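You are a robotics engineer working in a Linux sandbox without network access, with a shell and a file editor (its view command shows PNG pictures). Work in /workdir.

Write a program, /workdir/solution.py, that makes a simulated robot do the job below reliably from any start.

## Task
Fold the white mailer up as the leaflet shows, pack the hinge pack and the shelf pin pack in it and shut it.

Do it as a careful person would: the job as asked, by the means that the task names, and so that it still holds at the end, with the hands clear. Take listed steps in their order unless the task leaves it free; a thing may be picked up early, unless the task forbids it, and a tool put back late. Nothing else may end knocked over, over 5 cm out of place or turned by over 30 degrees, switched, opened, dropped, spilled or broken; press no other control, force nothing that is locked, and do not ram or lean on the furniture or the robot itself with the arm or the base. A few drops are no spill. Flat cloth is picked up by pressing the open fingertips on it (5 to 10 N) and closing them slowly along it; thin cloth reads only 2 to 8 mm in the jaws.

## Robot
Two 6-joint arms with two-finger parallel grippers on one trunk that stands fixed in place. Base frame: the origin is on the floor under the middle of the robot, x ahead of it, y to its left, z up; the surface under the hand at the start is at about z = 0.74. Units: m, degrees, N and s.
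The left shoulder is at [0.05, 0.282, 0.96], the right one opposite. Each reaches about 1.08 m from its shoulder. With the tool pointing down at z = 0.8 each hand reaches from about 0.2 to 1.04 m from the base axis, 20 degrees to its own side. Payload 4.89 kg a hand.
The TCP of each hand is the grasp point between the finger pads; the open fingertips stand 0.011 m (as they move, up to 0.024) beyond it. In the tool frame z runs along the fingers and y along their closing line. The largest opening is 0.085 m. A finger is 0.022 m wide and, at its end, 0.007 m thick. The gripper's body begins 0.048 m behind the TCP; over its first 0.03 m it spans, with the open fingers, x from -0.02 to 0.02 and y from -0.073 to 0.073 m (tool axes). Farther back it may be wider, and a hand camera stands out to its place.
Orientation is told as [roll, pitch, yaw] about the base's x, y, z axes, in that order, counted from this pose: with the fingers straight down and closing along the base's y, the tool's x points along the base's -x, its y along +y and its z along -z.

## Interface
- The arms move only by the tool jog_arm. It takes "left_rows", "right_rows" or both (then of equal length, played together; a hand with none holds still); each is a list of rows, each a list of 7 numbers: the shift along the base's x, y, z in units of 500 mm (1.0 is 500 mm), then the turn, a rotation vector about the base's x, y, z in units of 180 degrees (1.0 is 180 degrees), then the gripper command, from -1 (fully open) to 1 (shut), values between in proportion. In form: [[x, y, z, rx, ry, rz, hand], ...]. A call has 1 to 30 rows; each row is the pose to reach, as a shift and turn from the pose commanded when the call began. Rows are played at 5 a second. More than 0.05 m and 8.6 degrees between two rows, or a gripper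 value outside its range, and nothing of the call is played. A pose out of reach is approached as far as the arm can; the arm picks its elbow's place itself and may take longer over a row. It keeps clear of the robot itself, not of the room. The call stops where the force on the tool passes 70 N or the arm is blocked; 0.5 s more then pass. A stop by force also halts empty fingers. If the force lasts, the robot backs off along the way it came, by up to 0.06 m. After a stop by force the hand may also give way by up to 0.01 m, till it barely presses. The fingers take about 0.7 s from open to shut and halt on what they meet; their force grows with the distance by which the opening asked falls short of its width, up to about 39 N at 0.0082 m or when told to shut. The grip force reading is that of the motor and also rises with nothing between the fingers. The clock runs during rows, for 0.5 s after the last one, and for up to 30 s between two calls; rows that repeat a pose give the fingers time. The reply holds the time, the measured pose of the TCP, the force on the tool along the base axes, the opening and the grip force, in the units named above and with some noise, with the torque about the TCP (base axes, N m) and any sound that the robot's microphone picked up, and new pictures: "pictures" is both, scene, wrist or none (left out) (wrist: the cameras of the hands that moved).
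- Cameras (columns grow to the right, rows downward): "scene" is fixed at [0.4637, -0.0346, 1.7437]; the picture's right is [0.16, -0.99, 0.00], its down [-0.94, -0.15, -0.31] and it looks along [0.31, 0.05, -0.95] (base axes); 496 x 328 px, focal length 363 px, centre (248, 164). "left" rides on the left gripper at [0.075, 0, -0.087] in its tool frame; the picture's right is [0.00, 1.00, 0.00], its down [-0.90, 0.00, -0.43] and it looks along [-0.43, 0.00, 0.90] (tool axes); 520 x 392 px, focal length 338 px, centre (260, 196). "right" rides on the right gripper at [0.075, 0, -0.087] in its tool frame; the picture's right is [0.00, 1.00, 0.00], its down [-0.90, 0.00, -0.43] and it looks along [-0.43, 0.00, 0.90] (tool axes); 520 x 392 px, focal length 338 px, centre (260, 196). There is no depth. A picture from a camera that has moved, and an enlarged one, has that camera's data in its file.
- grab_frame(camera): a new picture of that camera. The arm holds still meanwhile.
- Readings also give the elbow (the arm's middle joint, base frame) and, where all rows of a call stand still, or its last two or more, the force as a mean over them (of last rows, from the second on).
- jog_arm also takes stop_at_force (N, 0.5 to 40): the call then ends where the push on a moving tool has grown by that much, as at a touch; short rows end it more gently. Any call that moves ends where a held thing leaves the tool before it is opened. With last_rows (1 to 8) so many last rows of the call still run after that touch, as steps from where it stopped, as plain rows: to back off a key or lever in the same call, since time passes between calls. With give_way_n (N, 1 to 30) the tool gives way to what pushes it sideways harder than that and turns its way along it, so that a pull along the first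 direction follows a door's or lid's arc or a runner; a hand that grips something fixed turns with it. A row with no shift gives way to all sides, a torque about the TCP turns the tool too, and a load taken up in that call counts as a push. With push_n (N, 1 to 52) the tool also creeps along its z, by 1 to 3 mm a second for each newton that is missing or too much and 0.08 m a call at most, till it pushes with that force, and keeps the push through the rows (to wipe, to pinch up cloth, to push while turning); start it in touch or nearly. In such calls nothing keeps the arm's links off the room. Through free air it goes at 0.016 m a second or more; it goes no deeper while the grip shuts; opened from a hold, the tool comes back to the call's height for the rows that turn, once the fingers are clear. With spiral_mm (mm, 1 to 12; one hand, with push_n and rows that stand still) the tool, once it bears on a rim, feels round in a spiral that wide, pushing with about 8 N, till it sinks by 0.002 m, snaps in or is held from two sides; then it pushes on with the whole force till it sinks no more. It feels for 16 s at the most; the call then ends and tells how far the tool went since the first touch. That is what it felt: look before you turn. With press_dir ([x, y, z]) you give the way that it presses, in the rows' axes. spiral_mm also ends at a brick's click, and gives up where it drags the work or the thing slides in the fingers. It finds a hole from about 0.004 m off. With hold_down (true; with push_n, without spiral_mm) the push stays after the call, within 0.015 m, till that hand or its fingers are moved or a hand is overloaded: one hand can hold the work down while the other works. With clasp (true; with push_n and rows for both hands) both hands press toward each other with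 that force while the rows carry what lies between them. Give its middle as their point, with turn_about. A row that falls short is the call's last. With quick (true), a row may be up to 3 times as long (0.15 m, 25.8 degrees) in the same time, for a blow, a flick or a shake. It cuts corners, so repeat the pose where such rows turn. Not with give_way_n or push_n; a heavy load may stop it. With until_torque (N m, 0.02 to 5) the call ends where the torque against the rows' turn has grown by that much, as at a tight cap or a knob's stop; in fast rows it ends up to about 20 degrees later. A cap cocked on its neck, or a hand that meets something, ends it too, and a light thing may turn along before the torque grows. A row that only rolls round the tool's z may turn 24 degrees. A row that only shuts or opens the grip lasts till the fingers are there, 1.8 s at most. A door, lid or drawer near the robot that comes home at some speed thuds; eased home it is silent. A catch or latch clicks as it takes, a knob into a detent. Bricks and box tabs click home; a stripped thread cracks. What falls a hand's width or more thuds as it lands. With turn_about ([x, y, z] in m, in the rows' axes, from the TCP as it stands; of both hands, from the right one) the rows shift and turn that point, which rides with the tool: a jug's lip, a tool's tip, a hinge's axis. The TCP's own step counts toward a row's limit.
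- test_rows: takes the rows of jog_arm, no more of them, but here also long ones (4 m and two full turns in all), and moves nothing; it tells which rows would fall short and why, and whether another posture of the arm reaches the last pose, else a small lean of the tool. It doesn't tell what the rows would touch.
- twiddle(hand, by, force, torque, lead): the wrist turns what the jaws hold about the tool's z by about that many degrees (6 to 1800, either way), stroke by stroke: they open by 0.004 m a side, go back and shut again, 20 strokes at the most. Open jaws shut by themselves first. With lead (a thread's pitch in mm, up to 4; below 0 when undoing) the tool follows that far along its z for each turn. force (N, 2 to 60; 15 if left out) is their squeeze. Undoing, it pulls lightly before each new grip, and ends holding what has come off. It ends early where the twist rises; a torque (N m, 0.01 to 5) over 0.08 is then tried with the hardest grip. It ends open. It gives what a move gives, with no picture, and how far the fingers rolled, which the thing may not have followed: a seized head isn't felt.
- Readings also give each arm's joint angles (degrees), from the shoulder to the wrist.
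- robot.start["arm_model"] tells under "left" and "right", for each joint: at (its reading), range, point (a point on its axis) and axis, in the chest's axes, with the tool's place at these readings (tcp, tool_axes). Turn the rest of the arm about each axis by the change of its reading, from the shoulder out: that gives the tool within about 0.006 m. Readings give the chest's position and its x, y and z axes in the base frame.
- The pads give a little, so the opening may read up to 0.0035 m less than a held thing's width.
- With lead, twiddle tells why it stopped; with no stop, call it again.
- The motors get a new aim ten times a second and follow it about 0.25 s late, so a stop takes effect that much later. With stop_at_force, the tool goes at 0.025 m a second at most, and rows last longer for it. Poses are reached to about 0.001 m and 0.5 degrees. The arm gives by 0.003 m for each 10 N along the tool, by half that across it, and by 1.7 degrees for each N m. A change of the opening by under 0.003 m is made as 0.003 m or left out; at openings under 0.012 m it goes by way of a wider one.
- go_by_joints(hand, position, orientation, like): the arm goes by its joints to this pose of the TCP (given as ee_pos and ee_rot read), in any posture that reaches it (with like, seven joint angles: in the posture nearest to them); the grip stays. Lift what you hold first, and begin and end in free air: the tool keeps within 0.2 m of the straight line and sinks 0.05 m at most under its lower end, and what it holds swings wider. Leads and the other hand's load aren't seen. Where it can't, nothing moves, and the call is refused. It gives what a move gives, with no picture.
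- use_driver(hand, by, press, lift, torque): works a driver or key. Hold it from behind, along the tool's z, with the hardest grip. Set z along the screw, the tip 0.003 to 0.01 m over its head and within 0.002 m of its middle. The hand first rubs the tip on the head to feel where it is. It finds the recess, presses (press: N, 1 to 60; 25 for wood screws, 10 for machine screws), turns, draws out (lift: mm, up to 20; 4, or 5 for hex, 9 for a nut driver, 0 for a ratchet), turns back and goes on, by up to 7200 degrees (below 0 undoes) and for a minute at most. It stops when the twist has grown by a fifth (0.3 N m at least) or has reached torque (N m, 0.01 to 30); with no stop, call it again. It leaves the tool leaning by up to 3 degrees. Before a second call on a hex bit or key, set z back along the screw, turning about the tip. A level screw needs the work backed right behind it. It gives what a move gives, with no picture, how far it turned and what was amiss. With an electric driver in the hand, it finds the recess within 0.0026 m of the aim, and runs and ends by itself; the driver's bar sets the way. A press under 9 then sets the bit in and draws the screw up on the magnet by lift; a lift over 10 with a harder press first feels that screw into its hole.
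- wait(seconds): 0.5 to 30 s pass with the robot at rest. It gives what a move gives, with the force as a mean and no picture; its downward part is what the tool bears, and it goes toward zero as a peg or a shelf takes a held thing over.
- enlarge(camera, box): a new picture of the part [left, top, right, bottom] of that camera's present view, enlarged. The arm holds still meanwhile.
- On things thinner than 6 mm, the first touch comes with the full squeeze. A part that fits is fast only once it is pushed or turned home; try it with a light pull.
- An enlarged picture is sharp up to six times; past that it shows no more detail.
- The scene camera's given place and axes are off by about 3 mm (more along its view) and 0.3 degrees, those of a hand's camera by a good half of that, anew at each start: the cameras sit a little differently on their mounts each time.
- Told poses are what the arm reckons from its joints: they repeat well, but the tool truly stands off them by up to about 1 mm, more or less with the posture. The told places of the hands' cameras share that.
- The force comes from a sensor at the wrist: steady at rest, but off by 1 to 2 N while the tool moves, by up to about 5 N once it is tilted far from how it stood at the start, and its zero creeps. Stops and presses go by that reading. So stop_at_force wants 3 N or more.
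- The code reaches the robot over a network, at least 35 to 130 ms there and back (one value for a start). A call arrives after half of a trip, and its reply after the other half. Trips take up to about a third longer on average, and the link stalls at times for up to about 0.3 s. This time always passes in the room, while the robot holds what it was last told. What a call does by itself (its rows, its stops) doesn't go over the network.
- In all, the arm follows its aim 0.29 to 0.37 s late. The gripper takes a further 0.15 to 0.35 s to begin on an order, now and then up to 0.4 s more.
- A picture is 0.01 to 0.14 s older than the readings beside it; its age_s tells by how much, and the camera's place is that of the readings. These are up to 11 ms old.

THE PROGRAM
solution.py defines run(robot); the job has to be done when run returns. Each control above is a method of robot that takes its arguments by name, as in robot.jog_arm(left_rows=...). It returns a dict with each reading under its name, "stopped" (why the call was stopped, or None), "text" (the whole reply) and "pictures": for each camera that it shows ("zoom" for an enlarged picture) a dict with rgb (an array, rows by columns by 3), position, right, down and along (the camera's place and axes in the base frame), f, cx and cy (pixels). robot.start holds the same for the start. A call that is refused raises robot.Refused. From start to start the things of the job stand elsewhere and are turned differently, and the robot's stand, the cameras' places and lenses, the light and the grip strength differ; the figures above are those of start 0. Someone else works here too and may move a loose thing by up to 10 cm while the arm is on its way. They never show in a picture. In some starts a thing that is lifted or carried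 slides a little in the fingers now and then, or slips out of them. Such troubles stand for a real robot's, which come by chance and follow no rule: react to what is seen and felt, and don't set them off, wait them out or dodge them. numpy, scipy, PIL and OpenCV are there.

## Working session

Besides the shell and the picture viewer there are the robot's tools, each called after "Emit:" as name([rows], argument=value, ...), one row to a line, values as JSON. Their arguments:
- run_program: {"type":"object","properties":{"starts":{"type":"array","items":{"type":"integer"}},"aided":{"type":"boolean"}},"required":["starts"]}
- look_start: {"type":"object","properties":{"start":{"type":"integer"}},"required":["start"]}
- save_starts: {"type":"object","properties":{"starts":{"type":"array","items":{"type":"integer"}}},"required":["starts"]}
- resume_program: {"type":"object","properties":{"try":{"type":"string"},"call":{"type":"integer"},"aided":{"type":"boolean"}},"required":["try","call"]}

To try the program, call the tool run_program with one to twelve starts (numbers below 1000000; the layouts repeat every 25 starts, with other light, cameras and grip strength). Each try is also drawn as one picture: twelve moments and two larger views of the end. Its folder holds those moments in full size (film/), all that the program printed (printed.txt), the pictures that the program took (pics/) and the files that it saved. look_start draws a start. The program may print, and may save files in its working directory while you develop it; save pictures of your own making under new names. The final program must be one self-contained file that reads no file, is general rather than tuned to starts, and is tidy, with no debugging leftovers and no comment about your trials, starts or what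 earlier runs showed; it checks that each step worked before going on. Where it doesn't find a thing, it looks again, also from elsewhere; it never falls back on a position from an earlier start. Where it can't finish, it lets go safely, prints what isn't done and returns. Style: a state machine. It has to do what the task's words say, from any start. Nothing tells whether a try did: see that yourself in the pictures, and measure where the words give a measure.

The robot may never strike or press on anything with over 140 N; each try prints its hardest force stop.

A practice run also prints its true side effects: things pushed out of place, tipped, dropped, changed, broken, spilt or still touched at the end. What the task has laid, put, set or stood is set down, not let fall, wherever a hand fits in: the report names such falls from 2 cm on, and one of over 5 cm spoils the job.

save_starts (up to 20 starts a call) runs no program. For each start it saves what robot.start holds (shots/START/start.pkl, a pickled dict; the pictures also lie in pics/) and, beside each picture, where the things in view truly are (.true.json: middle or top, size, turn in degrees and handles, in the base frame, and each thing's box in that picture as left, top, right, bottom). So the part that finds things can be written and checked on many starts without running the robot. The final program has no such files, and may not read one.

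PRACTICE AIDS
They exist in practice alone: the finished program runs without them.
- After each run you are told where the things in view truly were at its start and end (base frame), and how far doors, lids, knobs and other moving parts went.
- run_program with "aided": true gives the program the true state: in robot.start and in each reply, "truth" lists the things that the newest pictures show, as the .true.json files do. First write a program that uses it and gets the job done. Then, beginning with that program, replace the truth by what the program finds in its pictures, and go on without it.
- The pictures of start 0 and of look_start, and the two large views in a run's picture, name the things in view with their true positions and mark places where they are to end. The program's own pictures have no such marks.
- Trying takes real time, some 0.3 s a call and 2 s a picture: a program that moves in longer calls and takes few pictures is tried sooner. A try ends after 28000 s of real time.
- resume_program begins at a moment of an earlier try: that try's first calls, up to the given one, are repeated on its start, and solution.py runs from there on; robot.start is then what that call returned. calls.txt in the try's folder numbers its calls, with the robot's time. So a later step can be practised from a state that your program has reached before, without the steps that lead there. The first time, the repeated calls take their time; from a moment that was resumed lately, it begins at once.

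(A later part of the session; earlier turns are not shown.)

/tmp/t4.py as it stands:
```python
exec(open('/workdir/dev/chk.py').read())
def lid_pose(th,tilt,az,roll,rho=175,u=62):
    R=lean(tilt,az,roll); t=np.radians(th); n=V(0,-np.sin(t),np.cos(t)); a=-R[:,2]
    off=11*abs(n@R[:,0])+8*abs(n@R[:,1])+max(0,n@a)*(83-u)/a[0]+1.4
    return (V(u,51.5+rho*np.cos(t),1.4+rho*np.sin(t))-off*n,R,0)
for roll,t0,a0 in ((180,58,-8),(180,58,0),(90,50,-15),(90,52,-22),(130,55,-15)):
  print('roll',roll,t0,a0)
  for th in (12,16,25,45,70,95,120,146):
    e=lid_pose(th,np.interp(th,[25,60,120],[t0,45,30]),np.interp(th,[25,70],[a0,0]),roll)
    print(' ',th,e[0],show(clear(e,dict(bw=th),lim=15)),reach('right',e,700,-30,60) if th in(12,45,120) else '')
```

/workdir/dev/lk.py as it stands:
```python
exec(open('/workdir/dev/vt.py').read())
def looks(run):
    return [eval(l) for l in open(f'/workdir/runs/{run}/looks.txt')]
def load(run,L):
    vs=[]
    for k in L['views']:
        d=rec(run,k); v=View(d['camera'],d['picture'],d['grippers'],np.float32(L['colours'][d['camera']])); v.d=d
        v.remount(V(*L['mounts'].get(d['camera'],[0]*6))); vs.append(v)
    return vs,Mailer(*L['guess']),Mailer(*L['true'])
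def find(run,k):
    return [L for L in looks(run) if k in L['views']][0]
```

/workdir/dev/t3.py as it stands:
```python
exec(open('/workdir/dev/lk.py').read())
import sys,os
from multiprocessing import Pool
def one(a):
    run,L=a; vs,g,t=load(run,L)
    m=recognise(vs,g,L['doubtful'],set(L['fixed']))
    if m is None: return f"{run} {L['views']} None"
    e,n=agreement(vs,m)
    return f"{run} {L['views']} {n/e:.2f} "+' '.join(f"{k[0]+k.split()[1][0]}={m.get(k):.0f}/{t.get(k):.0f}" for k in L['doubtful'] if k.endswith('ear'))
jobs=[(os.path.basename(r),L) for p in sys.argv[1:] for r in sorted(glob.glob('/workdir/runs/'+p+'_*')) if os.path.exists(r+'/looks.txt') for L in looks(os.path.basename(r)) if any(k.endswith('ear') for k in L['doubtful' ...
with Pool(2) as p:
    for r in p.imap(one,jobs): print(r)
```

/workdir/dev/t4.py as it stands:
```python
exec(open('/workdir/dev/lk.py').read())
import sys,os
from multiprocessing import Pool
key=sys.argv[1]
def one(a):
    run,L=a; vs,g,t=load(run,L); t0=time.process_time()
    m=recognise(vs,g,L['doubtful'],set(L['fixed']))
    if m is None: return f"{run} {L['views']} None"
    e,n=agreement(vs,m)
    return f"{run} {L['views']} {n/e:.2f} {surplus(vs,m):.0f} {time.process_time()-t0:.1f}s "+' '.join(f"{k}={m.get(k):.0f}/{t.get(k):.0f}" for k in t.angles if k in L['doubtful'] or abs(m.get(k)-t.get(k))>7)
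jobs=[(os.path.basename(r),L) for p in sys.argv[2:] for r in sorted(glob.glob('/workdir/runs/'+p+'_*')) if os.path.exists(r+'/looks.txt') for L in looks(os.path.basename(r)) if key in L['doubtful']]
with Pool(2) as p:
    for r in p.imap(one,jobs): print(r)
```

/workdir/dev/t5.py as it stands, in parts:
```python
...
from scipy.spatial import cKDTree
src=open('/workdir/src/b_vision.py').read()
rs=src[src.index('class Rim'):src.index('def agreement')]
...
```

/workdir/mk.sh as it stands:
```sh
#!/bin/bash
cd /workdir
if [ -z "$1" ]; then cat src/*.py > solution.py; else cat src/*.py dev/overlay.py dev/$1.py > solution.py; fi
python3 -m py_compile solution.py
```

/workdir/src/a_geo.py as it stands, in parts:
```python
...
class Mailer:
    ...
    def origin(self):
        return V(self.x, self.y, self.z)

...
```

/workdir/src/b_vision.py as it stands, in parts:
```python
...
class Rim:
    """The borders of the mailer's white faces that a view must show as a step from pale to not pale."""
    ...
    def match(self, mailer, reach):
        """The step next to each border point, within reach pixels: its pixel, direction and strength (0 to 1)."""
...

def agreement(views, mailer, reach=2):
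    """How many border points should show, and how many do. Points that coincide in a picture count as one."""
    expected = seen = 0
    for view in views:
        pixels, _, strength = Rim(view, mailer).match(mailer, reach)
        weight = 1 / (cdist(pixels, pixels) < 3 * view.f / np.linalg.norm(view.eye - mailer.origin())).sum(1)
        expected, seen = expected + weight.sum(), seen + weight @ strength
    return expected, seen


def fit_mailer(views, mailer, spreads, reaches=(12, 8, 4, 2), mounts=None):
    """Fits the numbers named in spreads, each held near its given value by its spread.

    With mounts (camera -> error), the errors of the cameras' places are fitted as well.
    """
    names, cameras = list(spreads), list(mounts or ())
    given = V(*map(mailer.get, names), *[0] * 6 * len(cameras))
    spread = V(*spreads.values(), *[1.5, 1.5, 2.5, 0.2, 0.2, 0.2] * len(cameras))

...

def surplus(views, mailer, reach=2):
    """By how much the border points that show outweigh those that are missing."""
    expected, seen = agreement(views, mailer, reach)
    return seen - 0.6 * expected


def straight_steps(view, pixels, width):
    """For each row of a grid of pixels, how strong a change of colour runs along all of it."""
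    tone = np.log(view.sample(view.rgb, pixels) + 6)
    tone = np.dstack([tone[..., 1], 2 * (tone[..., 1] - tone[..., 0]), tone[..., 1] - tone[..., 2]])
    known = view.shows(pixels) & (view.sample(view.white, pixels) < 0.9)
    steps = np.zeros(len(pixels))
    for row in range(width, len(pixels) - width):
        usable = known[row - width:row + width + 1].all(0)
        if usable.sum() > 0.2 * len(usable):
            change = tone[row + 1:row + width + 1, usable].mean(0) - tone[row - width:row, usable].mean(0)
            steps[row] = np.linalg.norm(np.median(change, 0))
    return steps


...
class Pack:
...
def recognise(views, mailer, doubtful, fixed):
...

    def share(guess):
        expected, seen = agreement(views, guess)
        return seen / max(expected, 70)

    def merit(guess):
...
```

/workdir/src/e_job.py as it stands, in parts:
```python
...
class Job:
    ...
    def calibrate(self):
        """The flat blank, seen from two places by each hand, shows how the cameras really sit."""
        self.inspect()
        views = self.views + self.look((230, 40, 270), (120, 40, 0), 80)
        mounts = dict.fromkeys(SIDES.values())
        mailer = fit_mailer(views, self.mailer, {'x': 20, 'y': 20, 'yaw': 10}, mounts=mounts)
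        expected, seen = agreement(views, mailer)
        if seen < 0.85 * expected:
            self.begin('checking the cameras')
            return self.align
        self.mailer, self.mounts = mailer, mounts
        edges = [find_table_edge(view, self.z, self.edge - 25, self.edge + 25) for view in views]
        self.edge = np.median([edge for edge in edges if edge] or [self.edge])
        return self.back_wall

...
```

```bash
cd /workdir && grep -n agreement src/*.py dev/*.py | cut -c1-140; python3 - <<'EOF'
p='src/b_vision.py'; s=open(p).read()
a=s.index('def agreement'); b=s.index('def fit_mailer')
s=s[:a]+'''def share_seen(views, mailer):
    """Which part of the border points that face a camera do show in its picture."""
    rims = [Rim(view, mailer) for view in views]
    strengths = np.concatenate([rim.match(mailer, 2)[2][rim.facing] for rim in rims])
    return strengths.sum() / max(len(strengths), 70)


def surplus(views, mailer, reach=2):
    """By how much the border points that show outweigh those that are missing; points that coincide count as one."""
    total = 0
    for view in views:
        pixels, _, strength = Rim(view, mailer).match(mailer, reach)
        crowd = (cdist(pixels, pixels) < 3 * view.f / np.linalg.norm(view.eye - mailer.origin())).sum(1)
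        total += np.sum((strength - 0.6) / crowd)
    return total


'''+s[b:]
a=s.rindex('def surplus'); b=s.index('def straight_steps')
s=s[:a]+s[b:]
s=s.replace('''    def share(guess):
        expected, seen = agreement(views, guess)
        return seen / max(expected, 70)
''','''    def share(guess):
        return share_seen(views, guess)
''')
open(p,'w').write(s)
p='src/e_job.py'; s=open(p).read()
s=s.replace('''        expected, seen = agreement(views, mailer)
        if seen < 0.85 * expected:
''','''        if share_seen(views, mailer) < 0.85:
''')
open(p,'w').write(s)
A='''
def agreement(views, mailer, reach=2):
    rims = [Rim(view, mailer) for view in views]
    st = np.concatenate([rim.match(mailer, reach)[2][rim.facing] for rim in rims])
    return len(st), st.sum()
'''
open('dev/vt.py','a').write(A)
s=open('dev/vis.py').read(); open('dev/vis.py','w').write(A+s)
EOF
sed -n '/^def recognise/,$p' src/b_vision.py; cat dev/overlay.py | head -120
```

```text
src/b_vision.py:130:def agreement(views, mailer, reach=2):
src/b_vision.py:204:    expected, seen = agreement(views, mailer, reach)
src/b_vision.py:339:        expected, seen = agreement(views, guess)
src/e_job.py:324:        expected, seen = agreement(views, mailer)
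dev/overlay.py:61:        e,n=agreement(views,m)
dev/t1.py:9:        e,n=agreement(vs,m)
dev/t2.py:8:    e,n=agreement(vs,m); d=V(m.x-t.x,m.y-t.y,wrap(m.yaw-t.yaw))
dev/t3.py:8:    e,n=agreement(vs,m)
dev/t4.py:9:    e,n=agreement(vs,m)
dev/t5.py:6:rs=src[src.index('class Rim'):src.index('def agreement')]
def recognise(views, mailer, doubtful, fixed):
    """The mailer as the views show it, or None. Doubtful creases may be at any angle; fixed ones are as given."""
    place = {'x': 15, 'y': 15, 'yaw': 5}
    folds = {name: 4 for name in mailer.angles if name not in fixed}

    def refine(guess, unknown=doubtful):
        guess = fit_mailer(views, guess, place, (12, 6))
        for name in unknown:
            angles = range(-90 if name.endswith('ear') else -20, 101 if guess.get(name) > 10 else 16, 5)
            trials = [guess.changed({name: angle}) for angle in (guess.get(name), *angles)]
            scores = V(*[surplus(views, trial, 3) for trial in trials])
            scores[0] += 4
            guess = trials[np.argmax(scores)]
        return fit_mailer(views, guess, {**place, **folds}, (6, 3, 2))

    def share(guess):
        return share_seen(views, guess)

    def merit(guess):
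        return surplus(views, guess) + 3 * (guess is found[0])

    found = [refine(mailer)]
    if doubtful:
        found.append(refine(mailer.changed({name: SPRINGS_BACK_TO * mailer.get(name) for name in doubtful})))
    if max(map(share, found)) < 0.9:
        found += map(refine, search_mailer(views, mailer, 40, 12, 8, 2))
    if max(map(share, found)) < 0.75:
        found += map(refine, search_mailer(views, mailer, 120, 40, 10))
    best = max(found, key=merit)
    if share(best) < 0.88:
        best = max(best, refine(best, folds), key=merit)
    return best if share(best) > 0.7 else None
import builtins, pickle, sys, os
np.set_printoptions(precision=1, suppress=True, linewidth=200)
def log(*a):
    with open('log.txt','a') as f: builtins.print(*a,file=f)
def print(*a):
    log('PRINT',*a); builtins.print(*a)
TRUTH={}; SEEN=[]; COUNT=[0]; PICS=[0]
def _note(r):
    if 'truth' in r:
        SEEN[:]=[t['name'].replace('white mailer','').strip() for t in r['truth']]
        for n,t in zip(SEEN,r['truth']): TRUTH[n]=t
def _short(n): return ''.join(x[0] for x in n.split()) if n!='lid' else 'lid'
def true_pose():
    t=TRUTH.get('')
    if t is None: return None
    return V(*t['centre'])*1000,t['yaw'],'' in SEEN
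def _ang(self):
    o=' '.join(f"{_short(n)}={TRUTH[n]['now']:.0f}" for n in sorted(SEEN) if 'now' in TRUTH[n] and abs(TRUTH[n]['now'])>0.4)
    p=true_pose()
    if p and p[2]:
        d=(p[0]-self.origin)@self.axes; o+=f" @{d[0]:.0f},{d[1]:.0f},{d[2]:.0f} y{p[1]:.0f}"+(f" tilt{TRUTH['']['tilt']}" if TRUTH[''].get('tilt') else '')
    return o
_call=Arms.call
def _logged(self,control,**k):
    if not COUNT[0]: _note(self.robot.start)
    r=_call(self,control,**k); _note(r); COUNT[0]+=1
    f=sys._getframe(1); where=[]
    while f:
        if f.f_code.co_name not in ('move','move_both','<dictcomp>','<listcomp>','wait') and len(where)<2: where.append(f'{f.f_code.co_name}:{f.f_lineno}')
        f=f.f_back
    g=lambda v:','.join(f'{x:.1f}' for x in v)
    if control in ('jog_arm','wait'):
        hs=[s for s in SIDES if SIDES[s]+'_rows' in k or np.linalg.norm(self.reply[SIDES[s]+'_contact_force'])>7]
        log(f"[{COUNT[0]} {r['clock']:.0f}s {'<'.join(where)}]",*[f"{SIDES[s][0]}:{g(self.tip(s))} F {g(V(*r[SIDES[s]+'_contact_force'])@self.axes)} w{self.opening(s):.1f} g{r[SIDES[s]+'_finger_force']:.0f}" for s in hs],'|',_ang(self),*(['STOP',r['stopped'][:70]] if r['stopped'] else []),*(['HEARD',r['heard']] if r.get('heard') else []),*(['FELLSHORT'] if 'fell short' in r['text'] or 'short by' in r['text'] else []))
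    if control=='test_rows': log(f"[{COUNT[0]} test_rows]",{k:v for k,v in r.items() if k!='truth'} if 'VERB' in globals() else r['text'][:100])
    if control in ('grab_frame','enlarge'):
        PICS[0]+=1
        with open(f'v{PICS[0]:03d}.pkl','wb') as fh: pickle.dump(dict(camera=k['camera'],control=control,picture=r['pictures']['zoom' if control=='enlarge' else k['camera']],grippers=self.grippers(k['camera']),truth={n:TRUTH[n] for n in SEEN},known=dict(TRUTH),where=where,call=COUNT[0]),fh)
    return r
Arms.call=_logged
USE_TRUTH=False
_recognise=recognise
def true_mailer(m):
    t=TRUTH.get(''); ang=dict(m.angles)
    for n in PANELS:
        if n in FRESH and 'now' in TRUTH[n] and (n in ang or abs(TRUTH[n]['now'])>3): ang[n]=TRUTH[n]['now']
    if '' not in FRESH: return Mailer(m.x,m.y,m.yaw,m.z,ang)
    return Mailer(t['centre'][0]*1000,t['centre'][1]*1000,t['yaw'],m.z,ang)
FRESH=set()
_view=Job.view
def _v(self,camera,box=None):
    v=_view(self,camera,box)
    if camera!='right': FRESH.clear()
    FRESH.update(SEEN); v.number=PICS[0]; return v
Job.view=_v
def recognise(views,mailer,doubtful,fixed):
    m=_recognise(views,mailer,doubtful,fixed); t=true_mailer(m or mailer)
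    with open('looks.txt','a') as f: f.write(repr(dict(views=[v.number for v in views],guess=(float(mailer.x),float(mailer.y),float(mailer.yaw),float(mailer.z),{k:float(v) for k,v in mailer.angles.items()}),doubtful=list(doubtful),fixed=sorted(fixed),true=(float(t.x),float(t.y),float(t.yaw),float(t.z),{k:float(v) for k,v in t.angles.items()}),fresh=sorted(FRESH),mounts={k:[float(x) for x in v] for k,v in JOB[0].mounts.items()},colours={k:[float(x) for x in v] for k,v in JOB[0].table_colours.items()}))+'\n')
    if m is None: log('LOOK',[v.number for v in views],'none')
    else:
        e,n=agreement(views,m)
        log('LOOK',[v.number for v in views],f'{n/e:.2f}/{e} err',V(m.x-t.x,m.y-t.y,wrap(m.yaw-t.yaw)),'guess',V(mailer.x-t.x,mailer.y-t.y,wrap(mailer.yaw-t.yaw)),*[f'{_short(k)}={m.get(k):.0f}/{t.get(k):.0f}' for k in t.angles if k in doubtful or abs(m.get(k)-t.get(k))>3],'' if '' in FRESH else 'nobase')
    return t if USE_TRUTH and mailer.angles else m
_find_pack=find_pack
def find_pack(view,name,z,wanted):
    p=_find_pack(view,name,z,wanted); t=TRUTH.get(name)
    if p or name in SEEN: log('PACK',name[:5],view.number,'none' if p is None else (p.foot[:2]-1000*V(*t['centre'][:2]) if t else '?',t and round(float(wrap(p.yaw-t['yaw'],180)),1),float(p.size[2])),t and (t['centre'],t['yaw'],t.get('tilt')))
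    return p
JOB=[None]
_begin=Job.begin
def _b(self,task,*a,**k):
    JOB[0]=self; log('BEGIN',task,'call',COUNT[0])
    with open(f'state{COUNT[0]:03d}.txt','w') as f: f.write(repr(dump(self)))
    return _begin(self,task,*a,**k)
Job.begin=_b
def dump(j):
    m=j.mailer; L=lambda v:[float(x) for x in v]
    return dict(edge=j.edge and float(j.edge),ends={k:float(v) for k,v in j.ends.items()},colours={k:L(v) for k,v in j.table_colours.items()},mounts={k:L(v) for k,v in j.mounts.items()},
      mailer=m and (float(m.x),float(m.y),float(m.yaw),float(m.z),{k:float(v) for k,v in m.angles.items()}),packs={k:(L(p.size),*L(p.foot[:2]),float(p.yaw),float(p.foot[2])) for k,p in j.packs.items()},packed=sorted(j.packed),fixed=sorted(j.fixed))
def restore(j,d):
    JOB[0]=j; j.edge=d['edge']; j.ends=d['ends']; j.table_colours={k:np.float32(v) for k,v in d['colours'].items()}; j.mounts={k:V(*v) for k,v in d['mounts'].items()}
    j.mailer=Mailer(*d['mailer']); j.packs={k:Pack(k,V(*p[0]),*p[1:]) for k,p in d['packs'].items()}; j.packed=set(d['packed']); j.fixed=set(d['fixed'])
```

```bash
cd /workdir && python3 dev/t3.py 059 060 061 062 2>&1 | cut -c1-100 | awk '{bad=0; for(i=5;i<=NF;i++){split($i,a,/[=\/]/); if ((a[2]-a[3])^2>36) bad=1}; if (bad||$4<0.9||/start24/) print}'; python3 dev/t4.py lid 062 059 064 065 066 2>&1 | cut -c1-120 | grep -v 'back wall'
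```

```text
059_start24 [26, 27] 0.97 lf=-19/-20 rf=-21/-20
059_start24 [28, 29] 0.97 rb=89/88 rf=90/92
059_start24 [30, 31] 0.95 lb=92/92 lf=-78/-79
060_start24 [3, 4] 0.95 lf=90/92
062_start5 [26, 27] 0.88 lf=-11/-13 rf=-12/-13
062_start5 [28, 29] 0.87 rb=91/90 rf=90/91
062_start0 [58, 59] 0.91 89 2.1s lid=91/91 tuck flap=88/89
062_start1 [44, 45] 0.91 94 2.0s lid=91/91 tuck flap=88/88
062_start2 [50, 51] 0.94 101 2.0s lid=92/91 tuck flap=84/88
062_start3 [48, 49] 0.90 86 2.0s lid=90/91 tuck flap=88/88
062_start5 [48, 49] 0.84 60 5.9s lid=50/48 tuck flap=51/55
062_start6 [45, 46] 0.91 97 2.2s lid=99/91 tuck flap=85/88
059_start12 [53, 54] 0.89 93 4.2s lid=100/91 tuck flap=84/88
059_start14 [52, 53] 0.89 92 4.0s lid=90/91 tuck flap=88/88
059_start24 [48, 49] 0.85 61 6.0s lid=93/91 left front ear=90/-78 tuck flap=84/88
059_start9 [52, 53] 0.92 104 2.1s lid=91/91 tuck flap=88/88
064_start5 [1, 2] 0.88 61 5.8s lid=48/48 tuck flap=55/55
064_start5 [3, 4] 0.89 78 4.2s lid=102/92 tuck flap=83/88
065_start10 [52, 53] 0.89 80 4.0s lid=91/91 tuck flap=88/88
065_start11 [59, 60] 0.90 90 2.0s lid=91/91 tuck flap=88/88
065_start15 [51, 52] 0.92 95 2.0s lid=91/91 tuck flap=85/88
065_start16 [45, 46] 0.92 99 2.0s lid=100/91 tuck flap=83/88
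065_start17 [60, 61] 0.94 97 2.0s lid=93/91 tuck flap=85/88
065_start8 [43, 44] 0.92 102 2.0s lid=91/91 tuck flap=88/88
066_start13 [49, 50] 0.91 98 2.0s lid=91/91 tuck flap=88/88
066_start22 [57, 58] 0.91 92 2.0s lid=101/91 tuck flap=83/88
066_start4 [63, 64] 0.93 106 1.9s lid=100/91 tuck flap=84/88
066_start7 [46, 47] 0.92 101 1.9s lid=91/91 tuck flap=88/88
```

```bash
cd /workdir && ./mk.sh vis && echo ok
```

```text
ok
```

Emit:
run_program(starts=[43,44,45,46,48,49,30], aided=true)

```text
start 43: the program ran to its end; ended at 528 s after 245 calls; force stops 0; side effects: none; picture: runs/067_start43/film.png
truly, at the start (base frame, m): white mailer middle [0.702, -0.038, 0.741], turned -103.0 degrees; hinge pack middle [0.733, 0.225, 0.749], turned 97.0 degrees; white mailer inside top [0.706, -0.039, 0.743], turned -103.0 degrees; shelf pin pack middle [0.804, -0.248, 0.749], turned 54.0 degrees; white mailer left front ear middle [0.654, 0.093, 0.741], turned to -0.0 degrees (shut 90.0, open 0.0); white mailer left inner wall middle [0.744, 0.141, 0.741], turned to 0.0 degrees (shut 90.0, open 0.0); white mailer left wall top middle [0.737, 0.113, 0.741], turned to -0.0 degrees (shut 90.0, open 0.0); white mailer left outer wall middle [0.731, 0.084, 0.741], turned to -0.0 degrees (shut 90.0, open 0.0); white mailer front wall middle [0.627, -0.02, 0.741], turned to 0.0 degrees (shut 90.0, open 0.0); white mailer left back ear middle [0.803, 0.059, 0.741], turned to 0.0 degrees (shut 90.0, open 0.0); white mailer right front ear middle [0.601, -0.135, 0.741], turned to -0.0 degrees (shut 90.0, open 0.0); white mailer back wall middle [0.779, -0.056, 0.741], turned to -0.0 degrees (shut 90.0, open 0.0)
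truly, at the end (base frame, m): white mailer middle [0.589, 0.004, 0.741], turned -91.0 degrees; white mailer right wall top middle [0.586, -0.091, 0.794], turned to 92.0 degrees (shut 90.0, open 0.0); white mailer lid middle [0.589, 0.004, 0.792], turned to 91.3 degrees (shut 90.0, open 0.0); white mailer right lid wing middle [0.587, -0.081, 0.773], turned to 93.8 degrees (shut 90.0, open 0.0); white mailer right inner wall middle [0.587, -0.087, 0.769], turned to 87.2 degrees (shut 90.0, open 0.0); white mailer right outer wall middle [0.586, -0.094, 0.768], turned to 89.5 degrees (shut 90.0, open 0.0); white mailer left wall top middle [0.591, 0.1, 0.794], turned to 92.5 degrees (shut 90.0, open 0.0); white mailer front wall middle [0.537, 0.006, 0.768], turned to 89.3 degrees (shut 90.0, open 0.0); white mailer tuck flap middle [0.54, 0.006, 0.767], turned to 88.2 degrees (shut 90.0, open 0.0); white mailer left front ear middle [0.562, 0.1, 0.767], turned to 89.4 degrees (shut 90.0, open 0.0); white mailer back wall middle [0.64, 0.003, 0.768], turned to 91.2 degrees (shut 90.0, open 0.0); white mailer left lid wing middle [0.592, 0.089, 0.773], turned to 98.7 degrees (shut 90.0, open 0.0); white mailer left inner wall middle [0.591, 0.096, 0.769], turned to 86.7 degrees (shut 90.0, open 0.0); white mailer left outer wall middle [0.591, 0.103, 0.768], turned to 89.5 degrees (shut 90.0, open 0.0)
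truly, parts that move: white mailer left front ear turns from 90 (shut) to 0 (open) degrees: -0 at the start, -38 to 162.2 on the way, 89.4 at the end; white mailer left inner wall turns from 90 (shut) to 0 (open) degrees: 0 at the start, 0 to 109.7 on the way, 86.7 at the end; white mailer left wall top turns from 90 (shut) to 0 (open) degrees: -0 at the start, -0 to 98.6 on the way, 92.5 at the end; white mailer left outer wall turns from 90 (shut) to 0 (open) degrees: -0 at the start, -0 to 90.5 on the way, 89.5 at the end; white mailer front wall turns from 90 (shut) to 0 (open) degrees: 0 at the start, -2.2 to 149.2 on the way, 89.3 at the end; white mailer left back ear turns from 90 (shut) to 0 (open) degrees: 0 at the start, -7.1 to 163.3 on the way, 89.4 at the end; white mailer right front ear turns from 90 (shut) to 0 (open) degrees: -0 at the start, -38 to 164.1 on the way, 89.4 at the end; white mailer back wall turns from 90 (shut) to 0 (open) degrees: -0 at the start, -0 to 138.1 on the way, 91.2 at the end
The mailer is folded, packed and shut.

start 44: the program ran to its end; ended at 591 s after 268 calls; force stops 0; side effects: none; picture: runs/067_start44/film.png
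truly, at the start (base frame, m): white mailer middle [0.867, -0.136, 0.741], turned 87.0 degrees; hinge pack middle [0.927, 0.248, 0.749], turned -49.0 degrees; white mailer inside top [0.863, -0.136, 0.743], turned 87.0 degrees; shelf pin pack middle [0.972, -0.445, 0.749], turned 142.0 degrees
truly, at the end (base frame, m): white mailer middle [0.749, -0.002, 0.741], turned -91.0 degrees; shelf pin pack middle [0.754, -0.031, 0.752], turned 179.0 degrees; white mailer right wall top middle [0.748, -0.097, 0.794], turned to 91.7 degrees (shut 90.0, open 0.0); white mailer lid middle [0.75, -0.002, 0.792], turned to 91.4 degrees (shut 90.0, open 0.0); white mailer right lid wing middle [0.749, -0.087, 0.773], turned to 95.5 degrees (shut 90.0, open 0.0); white mailer right inner wall middle [0.748, -0.094, 0.769], turned to 87.5 degrees (shut 90.0, open 0.0); white mailer right outer wall middle [0.748, -0.101, 0.768], turned to 89.5 degrees (shut 90.0, open 0.0); white mailer left wall top middle [0.75, 0.093, 0.794], turned to 92.2 degrees (shut 90.0, open 0.0); white mailer front wall middle [0.697, -0.002, 0.768], turned to 89.2 degrees (shut 90.0, open 0.0); white mailer tuck flap middle [0.7, -0.002, 0.767], turned to 88.1 degrees (shut 90.0, open 0.0); white mailer left front ear middle [0.721, 0.093, 0.767], turned to 89.4 degrees (shut 90.0, open 0.0); white mailer back wall middle [0.8, -0.003, 0.768], turned to 91.3 degrees (shut 90.0, open 0.0); white mailer left lid wing middle [0.751, 0.083, 0.773], turned to 95.6 degrees (shut 90.0, open 0.0); white mailer left inner wall middle [0.75, 0.089, 0.769], turned to 87.0 degrees (shut 90.0, open 0.0); white mailer left outer wall middle [0.75, 0.096, 0.768], turned to 89.5 degrees (shut 90.0, open 0.0)
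truly, parts that move: white mailer left inner wall turns from 90 (shut) to 0 (open) degrees: 0 at the start, 0 to 109.4 on the way, 87 at the end; white mailer left wall top turns from 90 (shut) to 0 (open) degrees: -0 at the start, -0 to 98.4 on the way, 92.2 at the end; white mailer left back ear turns from 90 (shut) to 0 (open) degrees: 0 at the start, -5.7 to 163.5 on the way, 89.4 at the end; white mailer left lid wing turns from 90 (shut) to 0 (open) degrees: 0 at the start, 0 to 163.6 on the way, 95.6 at the end; white mailer left outer wall turns from 90 (shut) to 0 (open) degrees: -0 at the start, -0 to 90.5 on the way, 89.5 at the end; white mailer left front ear turns from 90 (shut) to 0 (open) degrees: -0 at the start, -32.6 to 163.8 on the way, 89.4 at the end; white mailer back wall turns from 90 (shut) to 0 (open) degrees: -0 at the start, -0.1 to 137.4 on the way, 91.3 at the end; white mailer lid turns from 90 (shut) to 0 (open) degrees: -0 at the start, -28.5 to 91.4 on the way, 91.4 at the end
The mailer is folded, packed and shut.

start 45: the program ran to its end; ended at 111 s after 74 calls; force stops 0; side effects: none; picture: runs/067_start45/film.png
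truly, at the start (base frame, m): white mailer middle [0.761, 0.031, 0.741], turned -66.0 degrees; hinge pack middle [0.664, 0.257, 0.749], turned 173.0 degrees; white mailer inside top [0.765, 0.032, 0.743], turned -66.0 degrees; shelf pin pack middle [0.754, -0.288, 0.749], turned -93.0 degrees; white mailer left inner wall middle [0.686, 0.199, 0.741], turned to 0.0 degrees (shut 90.0, open 0.0); white mailer right front ear middle [0.739, -0.107, 0.741], turned to -0.0 degrees (shut 90.0, open 0.0); white mailer left wall top middle [0.698, 0.172, 0.741], turned to -0.0 degrees (shut 90.0, open 0.0); white mailer left outer wall middle [0.71, 0.145, 0.741], turned to -0.0 degrees (shut 90.0, open 0.0); white mailer left back ear middle [0.783, 0.169, 0.741], turned to 0.0 degrees (shut 90.0, open 0.0); white mailer front wall middle [0.69, -0.001, 0.741], turned to 0.0 degrees (shut 90.0, open 0.0); white mailer left lid wing middle [0.86, 0.191, 0.741], turned to 0.0 degrees (shut 90.0, open 0.0); white mailer left front ear middle [0.643, 0.107, 0.741], turned to -0.0 degrees (shut 90.0, open 0.0); white mailer right wall top middle [0.824, -0.111, 0.741], turned to -0.0 degrees (shut 90.0, open 0.0); white mailer right inner wall middle [0.836, -0.137, 0.741], turned to 0.0 degrees (shut 90.0, open 0.0); white mailer right outer wall middle [0.812, -0.083, 0.741], turned to -0.0 degrees (shut 90.0, open 0.0)
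truly, at the end (base frame, m): white mailer middle [0.761, 0.031, 0.741], turned -66.0 degrees; hinge pack middle [0.656, 0.385, 0.749], turned 180.0 degrees; white mailer inside top [0.765, 0.032, 0.743], turned -66.0 degrees; shelf pin pack middle [0.659, -0.385, 0.749], turned -180.0 degrees
truly, parts that move: white mailer left inner wall turns from 90 (shut) to 0 (open) degrees: 0 at the start, 0 to 0 on the way, 0 at the end; white mailer right front ear turns from 90 (shut) to 0 (open) degrees: -0 at the start, -0 to -0 on the way, -0 at the end; white mailer left wall top turns from 90 (shut) to 0 (open) degrees: -0 at the start, -0 to -0 on the way, -0 at the end; white mailer left outer wall turns from 90 (shut) to 0 (open) degrees: -0 at the start, -0 to -0 on the way, -0 at the end; white mailer left back ear turns from 90 (shut) to 0 (open) degrees: 0 at the start, 0 to 0 on the way, 0 at the end; white mailer front wall turns from 90 (shut) to 0 (open) degrees: 0 at the start, 0 to 0 on the way, 0 at the end; white mailer left lid wing turns from 90 (shut) to 0 (open) degrees: 0 at the start, 0 to 0 on the way, 0 at the end; white mailer left front ear turns from 90 (shut) to 0 (open) degrees: -0 at the start, -0 to -0 on the way, -0 at the end
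Given up, since finding the mailer did not succeed in 4 tries. Not done: raising the back wall, raising the front wall, folding the ears in, locking the side walls, packing the packs, folding the lid's flaps, shutting the lid.

start 46: the program ran to its end; ended at 580 s after 266 calls; force stops 0; side effects: none; picture: runs/067_start46/film.png
truly, at the start (base frame, m): white mailer middle [0.736, 0.048, 0.741], turned 134.0 degrees; hinge pack middle [0.749, 0.268, 0.749], turned -119.0 degrees; white mailer inside top [0.733, 0.045, 0.743], turned 134.0 degrees; shelf pin pack middle [0.658, -0.264, 0.749], turned 22.0 degrees; white mailer left lid wing middle [0.698, -0.136, 0.741], turned to 0.0 degrees (shut 90.0, open 0.0); white mailer tuck flap middle [0.572, -0.109, 0.741], turned to -0.0 degrees (shut 90.0, open 0.0); white mailer lid middle [0.625, -0.059, 0.741], turned to -0.0 degrees (shut 90.0, open 0.0); white mailer right inner wall middle [0.609, 0.181, 0.741], turned to 0.0 degrees (shut 90.0, open 0.0); white mailer left back ear middle [0.762, -0.09, 0.741], turned to 0.0 degrees (shut 90.0, open 0.0); white mailer right wall top middle [0.629, 0.16, 0.741], turned to -0.0 degrees (shut 90.0, open 0.0); white mailer right front ear middle [0.71, 0.186, 0.741], turned to -0.0 degrees (shut 90.0, open 0.0); white mailer back wall middle [0.68, -0.006, 0.741], turned to -0.0 degrees (shut 90.0, open 0.0); white mailer right outer wall middle [0.649, 0.138, 0.741], turned to -0.0 degrees (shut 90.0, open 0.0); white mailer right lid wing middle [0.551, 0.017, 0.741], turned to 0.0 degrees (shut 90.0, open 0.0); white mailer left outer wall middle [0.823, -0.042, 0.741], turned to -0.0 degrees (shut 90.0, open 0.0); white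 mailer right back ear middle [0.599, 0.08, 0.741], turned to 0.0 degrees (shut 90.0, open 0.0)
truly, at the end (base frame, m): white mailer middle [0.596, -0.003, 0.741], turned -91.0 degrees; white mailer right wall top middle [0.594, -0.099, 0.794], turned to 90.8 degrees (shut 90.0, open 0.0); white mailer lid middle [0.597, -0.003, 0.792], turned to 91.2 degrees (shut 90.0, open 0.0); white mailer right lid wing middle [0.595, -0.089, 0.773], turned to 94.3 degrees (shut 90.0, open 0.0); white mailer right inner wall middle [0.595, -0.095, 0.769], turned to 88.4 degrees (shut 90.0, open 0.0); white mailer right outer wall middle [0.594, -0.102, 0.768], turned to 89.5 degrees (shut 90.0, open 0.0); white mailer left wall top middle [0.598, 0.092, 0.794], turned to 93.7 degrees (shut 90.0, open 0.0); white mailer front wall middle [0.544, -0.002, 0.768], turned to 89.0 degrees (shut 90.0, open 0.0); white mailer tuck flap middle [0.547, -0.002, 0.767], turned to 88.3 degrees (shut 90.0, open 0.0); white mailer left front ear middle [0.568, 0.092, 0.767], turned to 89.4 degrees (shut 90.0, open 0.0); white mailer back wall middle [0.647, -0.004, 0.768], turned to 91.4 degrees (shut 90.0, open 0.0); white mailer left lid wing middle [0.598, 0.082, 0.773], turned to 96.4 degrees (shut 90.0, open 0.0); white mailer left inner wall middle [0.598, 0.088, 0.768], turned to 85.5 degrees (shut 90.0, open 0.0); white mailer left outer wall middle [0.598, 0.095, 0.768], turned to 89.5 degrees (shut 90.0, open 0.0)
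truly, parts that move: white mailer left lid wing turns from 90 (shut) to 0 (open) degrees: 0 at the start, 0 to 165 on the way, 96.4 at the end; white mailer tuck flap turns from 90 (shut) to 0 (open) degrees: -0 at the start, -2.3 to 119.4 on the way, 88.3 at the end; white mailer lid turns from 90 (shut) to 0 (open) degrees: -0 at the start, -29.9 to 91.2 on the way, 91.2 at the end; white mailer right inner wall turns from 90 (shut) to 0 (open) degrees: 0 at the start, 0 to 109.4 on the way, 88.4 at the end; white mailer left back ear turns from 90 (shut) to 0 (open) degrees: 0 at the start, -5.4 to 161.6 on the way, 89.4 at the end; white mailer right wall top turns from 90 (shut) to 0 (open) degrees: -0 at the start, -0 to 98.5 on the way, 90.8 at the end; white mailer right front ear turns from 90 (shut) to 0 (open) degrees: -0 at the start, -35.1 to 165.9 on the way, 89.4 at the end; white mailer back wall turns from 90 (shut) to 0 (open) degrees: -0 at the start, -0 to 137.2 on the way, 91.4 at the end
The mailer is folded, packed and shut.

start 48: the program ran to its end; ended at 590 s after 266 calls; force stops 0; side effects: none; picture: runs/067_start48/film.png
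truly, at the start (base frame, m): white mailer middle [0.776, 0.095, 0.741], turned 30.0 degrees; hinge pack middle [0.676, 0.38, 0.749], turned 6.0 degrees; white mailer inside top [0.774, 0.099, 0.743], turned 30.0 degrees; shelf pin pack middle [0.766, -0.103, 0.749], turned -104.0 degrees; white mailer tuck flap middle [0.664, 0.293, 0.741], turned to -0.0 degrees (shut 90.0, open 0.0); white mailer lid middle [0.7, 0.23, 0.741], turned to -0.0 degrees (shut 90.0, open 0.0); white mailer left lid wing middle [0.607, 0.178, 0.741], turned to 0.0 degrees (shut 90.0, open 0.0); white mailer right lid wing middle [0.791, 0.283, 0.741], turned to 0.0 degrees (shut 90.0, open 0.0); white mailer back wall middle [0.737, 0.163, 0.741], turned to -0.0 degrees (shut 90.0, open 0.0); white mailer left back ear middle [0.636, 0.104, 0.741], turned to 0.0 degrees (shut 90.0, open 0.0); white mailer left inner wall middle [0.616, 0.005, 0.741], turned to -0.0 degrees (shut 90.0, open 0.0); white mailer left front ear middle [0.712, -0.029, 0.741], turned to -0.0 degrees (shut 90.0, open 0.0); white mailer left wall top middle [0.641, 0.019, 0.741], turned to -0.0 degrees (shut 90.0, open 0.0); white mailer right back ear middle [0.84, 0.22, 0.741], turned to 0.0 degrees (shut 90.0, open 0.0); white mailer left outer wall middle [0.667, 0.034, 0.741], turned to -0.0 degrees (shut 90.0, open 0.0); white mailer right outer wall middle [0.885, 0.157, 0.741], turned to -0.0 degrees (shut 90.0, open 0.0)
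truly, at the end (base frame, m): white mailer middle [0.7, -0.003, 0.741], turned -94.0 degrees; white mailer right wall top middle [0.694, -0.098, 0.794], turned to 92.0 degrees (shut 90.0, open 0.0); white mailer lid middle [0.7, -0.003, 0.792], turned to 91.2 degrees (shut 90.0, open 0.0); white mailer right lid wing middle [0.695, -0.088, 0.773], turned to 94.2 degrees (shut 90.0, open 0.0); white mailer right inner wall middle [0.694, -0.094, 0.769], turned to 87.2 degrees (shut 90.0, open 0.0); white mailer right outer wall middle [0.694, -0.101, 0.768], turned to 89.5 degrees (shut 90.0, open 0.0); white mailer left wall top middle [0.706, 0.092, 0.794], turned to 92.1 degrees (shut 90.0, open 0.0); white mailer front wall middle [0.648, 0.001, 0.768], turned to 89.0 degrees (shut 90.0, open 0.0); white mailer tuck flap middle [0.651, 0.001, 0.767], turned to 88.3 degrees (shut 90.0, open 0.0); white mailer left front ear middle [0.677, 0.094, 0.767], turned to 89.4 degrees (shut 90.0, open 0.0); white mailer back wall middle [0.751, -0.006, 0.768], turned to 91.4 degrees (shut 90.0, open 0.0); white mailer left lid wing middle [0.706, 0.082, 0.773], turned to 97.9 degrees (shut 90.0, open 0.0); white mailer left inner wall middle [0.706, 0.089, 0.769], turned to 87.2 degrees (shut 90.0, open 0.0); white mailer left outer wall middle [0.707, 0.096, 0.768], turned to 89.5 degrees (shut 90.0, open 0.0)
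truly, parts that move: white mailer tuck flap turns from 90 (shut) to 0 (open) degrees: -0 at the start, -3.9 to 118.9 on the way, 88.3 at the end; white mailer lid turns from 90 (shut) to 0 (open) degrees: -0 at the start, -30.2 to 91.2 on the way, 91.2 at the end; white mailer left lid wing turns from 90 (shut) to 0 (open) degrees: 0 at the start, 0 to 167.8 on the way, 97.9 at the end; white mailer right lid wing turns from 90 (shut) to 0 (open) degrees: 0 at the start, 0 to 162.6 on the way, 94.2 at the end; white mailer back wall turns from 90 (shut) to 0 (open) degrees: -0 at the start, -0 to 137.6 on the way, 91.4 at the end; white mailer left back ear turns from 90 (shut) to 0 (open) degrees: 0 at the start, -6.1 to 161.7 on the way, 89.4 at the end; white mailer left inner wall turns from 90 (shut) to 0 (open) degrees: -0 at the start, -0 to 109.3 on the way, 87.2 at the end; white mailer left front ear turns from 90 (shut) to 0 (open) degrees: -0 at the start, -41.4 to 163.1 on the way, 89.4 at the end
The mailer is folded, packed and shut.

start 49: the program ran to its end; ended at 556 s after 253 calls; force stops 0; side effects: none; picture: runs/067_start49/film.png
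truly, at the start (base frame, m): white mailer middle [0.68, 0.054, 0.741], turned 164.0 degrees; hinge pack middle [0.68, 0.289, 0.749], turned 98.0 degrees; white mailer inside top [0.679, 0.051, 0.743], turned 164.0 degrees; shelf pin pack middle [0.642, -0.316, 0.749], turned 135.0 degrees; white mailer right front ear middle [0.589, 0.161, 0.741], turned to -0.0 degrees (shut 90.0, open 0.0); white mailer right inner wall middle [0.503, 0.106, 0.741], turned to -0.0 degrees (shut 90.0, open 0.0); white mailer right wall top middle [0.531, 0.098, 0.741], turned to -0.0 degrees (shut 90.0, open 0.0); white mailer right outer wall middle [0.56, 0.089, 0.741], turned to -0.0 degrees (shut 90.0, open 0.0); white mailer front wall middle [0.701, 0.129, 0.741], turned to 0.0 degrees (shut 90.0, open 0.0); white mailer tuck flap middle [0.616, -0.164, 0.741], turned to -0.0 degrees (shut 90.0, open 0.0); white mailer right back ear middle [0.546, 0.014, 0.741], turned to 0.0 degrees (shut 90.0, open 0.0); white mailer left lid wing middle [0.738, -0.124, 0.741], turned to 0.0 degrees (shut 90.0, open 0.0); white mailer lid middle [0.637, -0.094, 0.741], turned to -0.0 degrees (shut 90.0, open 0.0); white mailer back wall middle [0.658, -0.021, 0.741], turned to -0.0 degrees (shut 90.0, open 0.0); white mailer left front ear middle [0.814, 0.095, 0.741], turned to -0.0 degrees (shut 90.0, open 0.0); white mailer left back ear middle [0.771, -0.052, 0.741], turned to 0.0 degrees (shut 90.0, open 0.0)
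truly, at the end (base frame, m): white mailer middle [0.598, -0.01, 0.741], turned -93.0 degrees; white mailer right wall top middle [0.593, -0.106, 0.794], turned to 91.5 degrees (shut 90.0, open 0.0); white mailer lid middle [0.598, -0.01, 0.792], turned to 91.3 degrees (shut 90.0, open 0.0); white mailer right lid wing middle [0.594, -0.096, 0.773], turned to 93.6 degrees (shut 90.0, open 0.0); white mailer right inner wall middle [0.593, -0.102, 0.769], turned to 87.7 degrees (shut 90.0, open 0.0); white mailer right outer wall middle [0.593, -0.109, 0.768], turned to 89.5 degrees (shut 90.0, open 0.0); white mailer left wall top middle [0.603, 0.085, 0.794], turned to 93.5 degrees (shut 90.0, open 0.0); white mailer front wall middle [0.546, -0.008, 0.768], turned to 89.1 degrees (shut 90.0, open 0.0); white mailer tuck flap middle [0.549, -0.008, 0.767], turned to 88.2 degrees (shut 90.0, open 0.0); white mailer left front ear middle [0.573, 0.086, 0.767], turned to 89.4 degrees (shut 90.0, open 0.0); white mailer back wall middle [0.649, -0.013, 0.768], turned to 91.4 degrees (shut 90.0, open 0.0); white mailer left lid wing middle [0.603, 0.074, 0.773], turned to 95.9 degrees (shut 90.0, open 0.0); white mailer left inner wall middle [0.602, 0.081, 0.768], turned to 85.7 degrees (shut 90.0, open 0.0); white mailer left outer wall middle [0.603, 0.088, 0.768], turned to 89.5 degrees (shut 90.0, open 0.0)
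truly, parts that move: white mailer right front ear turns from 90 (shut) to 0 (open) degrees: -0 at the start, -36.1 to 162.3 on the way, 89.4 at the end; white mailer right inner wall turns from 90 (shut) to 0 (open) degrees: -0 at the start, -0 to 109 on the way, 87.7 at the end; white mailer right wall top turns from 90 (shut) to 0 (open) degrees: -0 at the start, -0 to 98.4 on the way, 91.5 at the end; white mailer right outer wall turns from 90 (shut) to 0 (open) degrees: -0 at the start, -0 to 90.5 on the way, 89.5 at the end; white mailer front wall turns from 90 (shut) to 0 (open) degrees: 0 at the start, -2.1 to 148.8 on the way, 89.1 at the end; white mailer tuck flap turns from 90 (shut) to 0 (open) degrees: -0 at the start, -5 to 117.6 on the way, 88.2 at the end; white mailer right back ear turns from 90 (shut) to 0 (open) degrees: 0 at the start, -6.7 to 160.7 on the way, 89.4 at the end; white mailer left lid wing turns from 90 (shut) to 0 (open) degrees: 0 at the start, 0 to 164.1 on the way, 95.9 at the end
The mailer is folded, packed and shut.

start 30: the program ran to its end; ended at 578 s after 262 calls; force stops 0; side effects: none; picture: runs/067_start30/film.png
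truly, at the start (base frame, m): white mailer middle [0.695, -0.064, 0.741], turned -121.0 degrees; hinge pack middle [0.735, 0.212, 0.749], turned -102.0 degrees; white mailer inside top [0.699, -0.066, 0.743], turned -121.0 degrees; shelf pin pack middle [0.933, -0.343, 0.749], turned 148.0 degrees; white mailer right back ear middle [0.7, -0.204, 0.741], turned to 0.0 degrees (shut 90.0, open 0.0); white mailer right inner wall middle [0.6, -0.222, 0.741], turned to 0.0 degrees (shut 90.0, open 0.0); white mailer right wall top middle [0.615, -0.197, 0.741], turned to 0.0 degrees (shut 90.0, open 0.0); white mailer right lid wing middle [0.774, -0.235, 0.741], turned to 0.0 degrees (shut 90.0, open 0.0); white mailer right outer wall middle [0.631, -0.171, 0.741], turned to -0.0 degrees (shut 90.0, open 0.0); white mailer right front ear middle [0.569, -0.125, 0.741], turned to -0.0 degrees (shut 90.0, open 0.0); white mailer back wall middle [0.762, -0.104, 0.741], turned to -0.0 degrees (shut 90.0, open 0.0); white mailer lid middle [0.828, -0.144, 0.741], turned to -0.0 degrees (shut 90.0, open 0.0); white mailer tuck flap middle [0.89, -0.181, 0.741], turned to -0.0 degrees (shut 90.0, open 0.0); white mailer front wall middle [0.629, -0.024, 0.741], turned to 0.0 degrees (shut 90.0, open 0.0); white mailer left front ear middle [0.69, 0.076, 0.741], turned to -0.0 degrees (shut 90.0, open 0.0); white mailer left inner wall middle [0.79, 0.093, 0.741], turned to 0.0 degrees (shut 90.0, open 0.0)
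truly, at the end (base frame, m): white mailer middle [0.651, -0.003, 0.741], turned -90.0 degrees; shelf pin pack middle [0.653, -0.032, 0.752], turned 179.0 degrees; white mailer right wall top middle [0.651, -0.099, 0.794], turned to 91.7 degrees (shut 90.0, open 0.0); white mailer lid middle [0.651, -0.003, 0.792], turned to 91.3 degrees (shut 90.0, open 0.0); white mailer right lid wing middle [0.652, -0.088, 0.773], turned to 95.8 degrees (shut 90.0, open 0.0); white mailer right inner wall middle [0.651, -0.095, 0.769], turned to 87.6 degrees (shut 90.0, open 0.0); white mailer right outer wall middle [0.651, -0.102, 0.768], turned to 89.5 degrees (shut 90.0, open 0.0); white mailer left wall top middle [0.65, 0.092, 0.794], turned to 92.2 degrees (shut 90.0, open 0.0); white mailer front wall middle [0.599, -0.004, 0.768], turned to 89.1 degrees (shut 90.0, open 0.0); white mailer tuck flap middle [0.602, -0.004, 0.767], turned to 88.2 degrees (shut 90.0, open 0.0); white mailer left front ear middle [0.621, 0.092, 0.767], turned to 89.4 degrees (shut 90.0, open 0.0); white mailer back wall middle [0.702, -0.003, 0.768], turned to 91.4 degrees (shut 90.0, open 0.0); white mailer left lid wing middle [0.651, 0.082, 0.773], turned to 94.7 degrees (shut 90.0, open 0.0); white mailer left inner wall middle [0.65, 0.088, 0.769], turned to 87.0 degrees (shut 90.0, open 0.0); white mailer left outer wall middle [0.65, 0.095, 0.768], turned to 89.5 degrees (shut 90.0, open 0.0)
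truly, parts that move: white mailer right back ear turns from 90 (shut) to 0 (open) degrees: 0 at the start, -6.4 to 161.5 on the way, 89.4 at the end; white mailer right inner wall turns from 90 (shut) to 0 (open) degrees: 0 at the start, 0 to 109.2 on the way, 87.6 at the end; white mailer right wall top turns from 90 (shut) to 0 (open) degrees: 0 at the start, 0 to 98.7 on the way, 91.7 at the end; white mailer right lid wing turns from 90 (shut) to 0 (open) degrees: 0 at the start, 0 to 163.9 on the way, 95.8 at the end; white mailer right outer wall turns from 90 (shut) to 0 (open) degrees: -0 at the start, -0 to 90.5 on the way, 89.5 at the end; white mailer right front ear turns from 90 (shut) to 0 (open) degrees: -0 at the start, -42.6 to 163.1 on the way, 89.4 at the end; white mailer back wall turns from 90 (shut) to 0 (open) degrees: -0 at the start, -0 to 137.8 on the way, 91.4 at the end; white mailer lid turns from 90 (shut) to 0 (open) degrees: -0 at the start, -29.6 to 91.3 on the way, 91.3 at the end
The mailer is folded, packed and shut.
```

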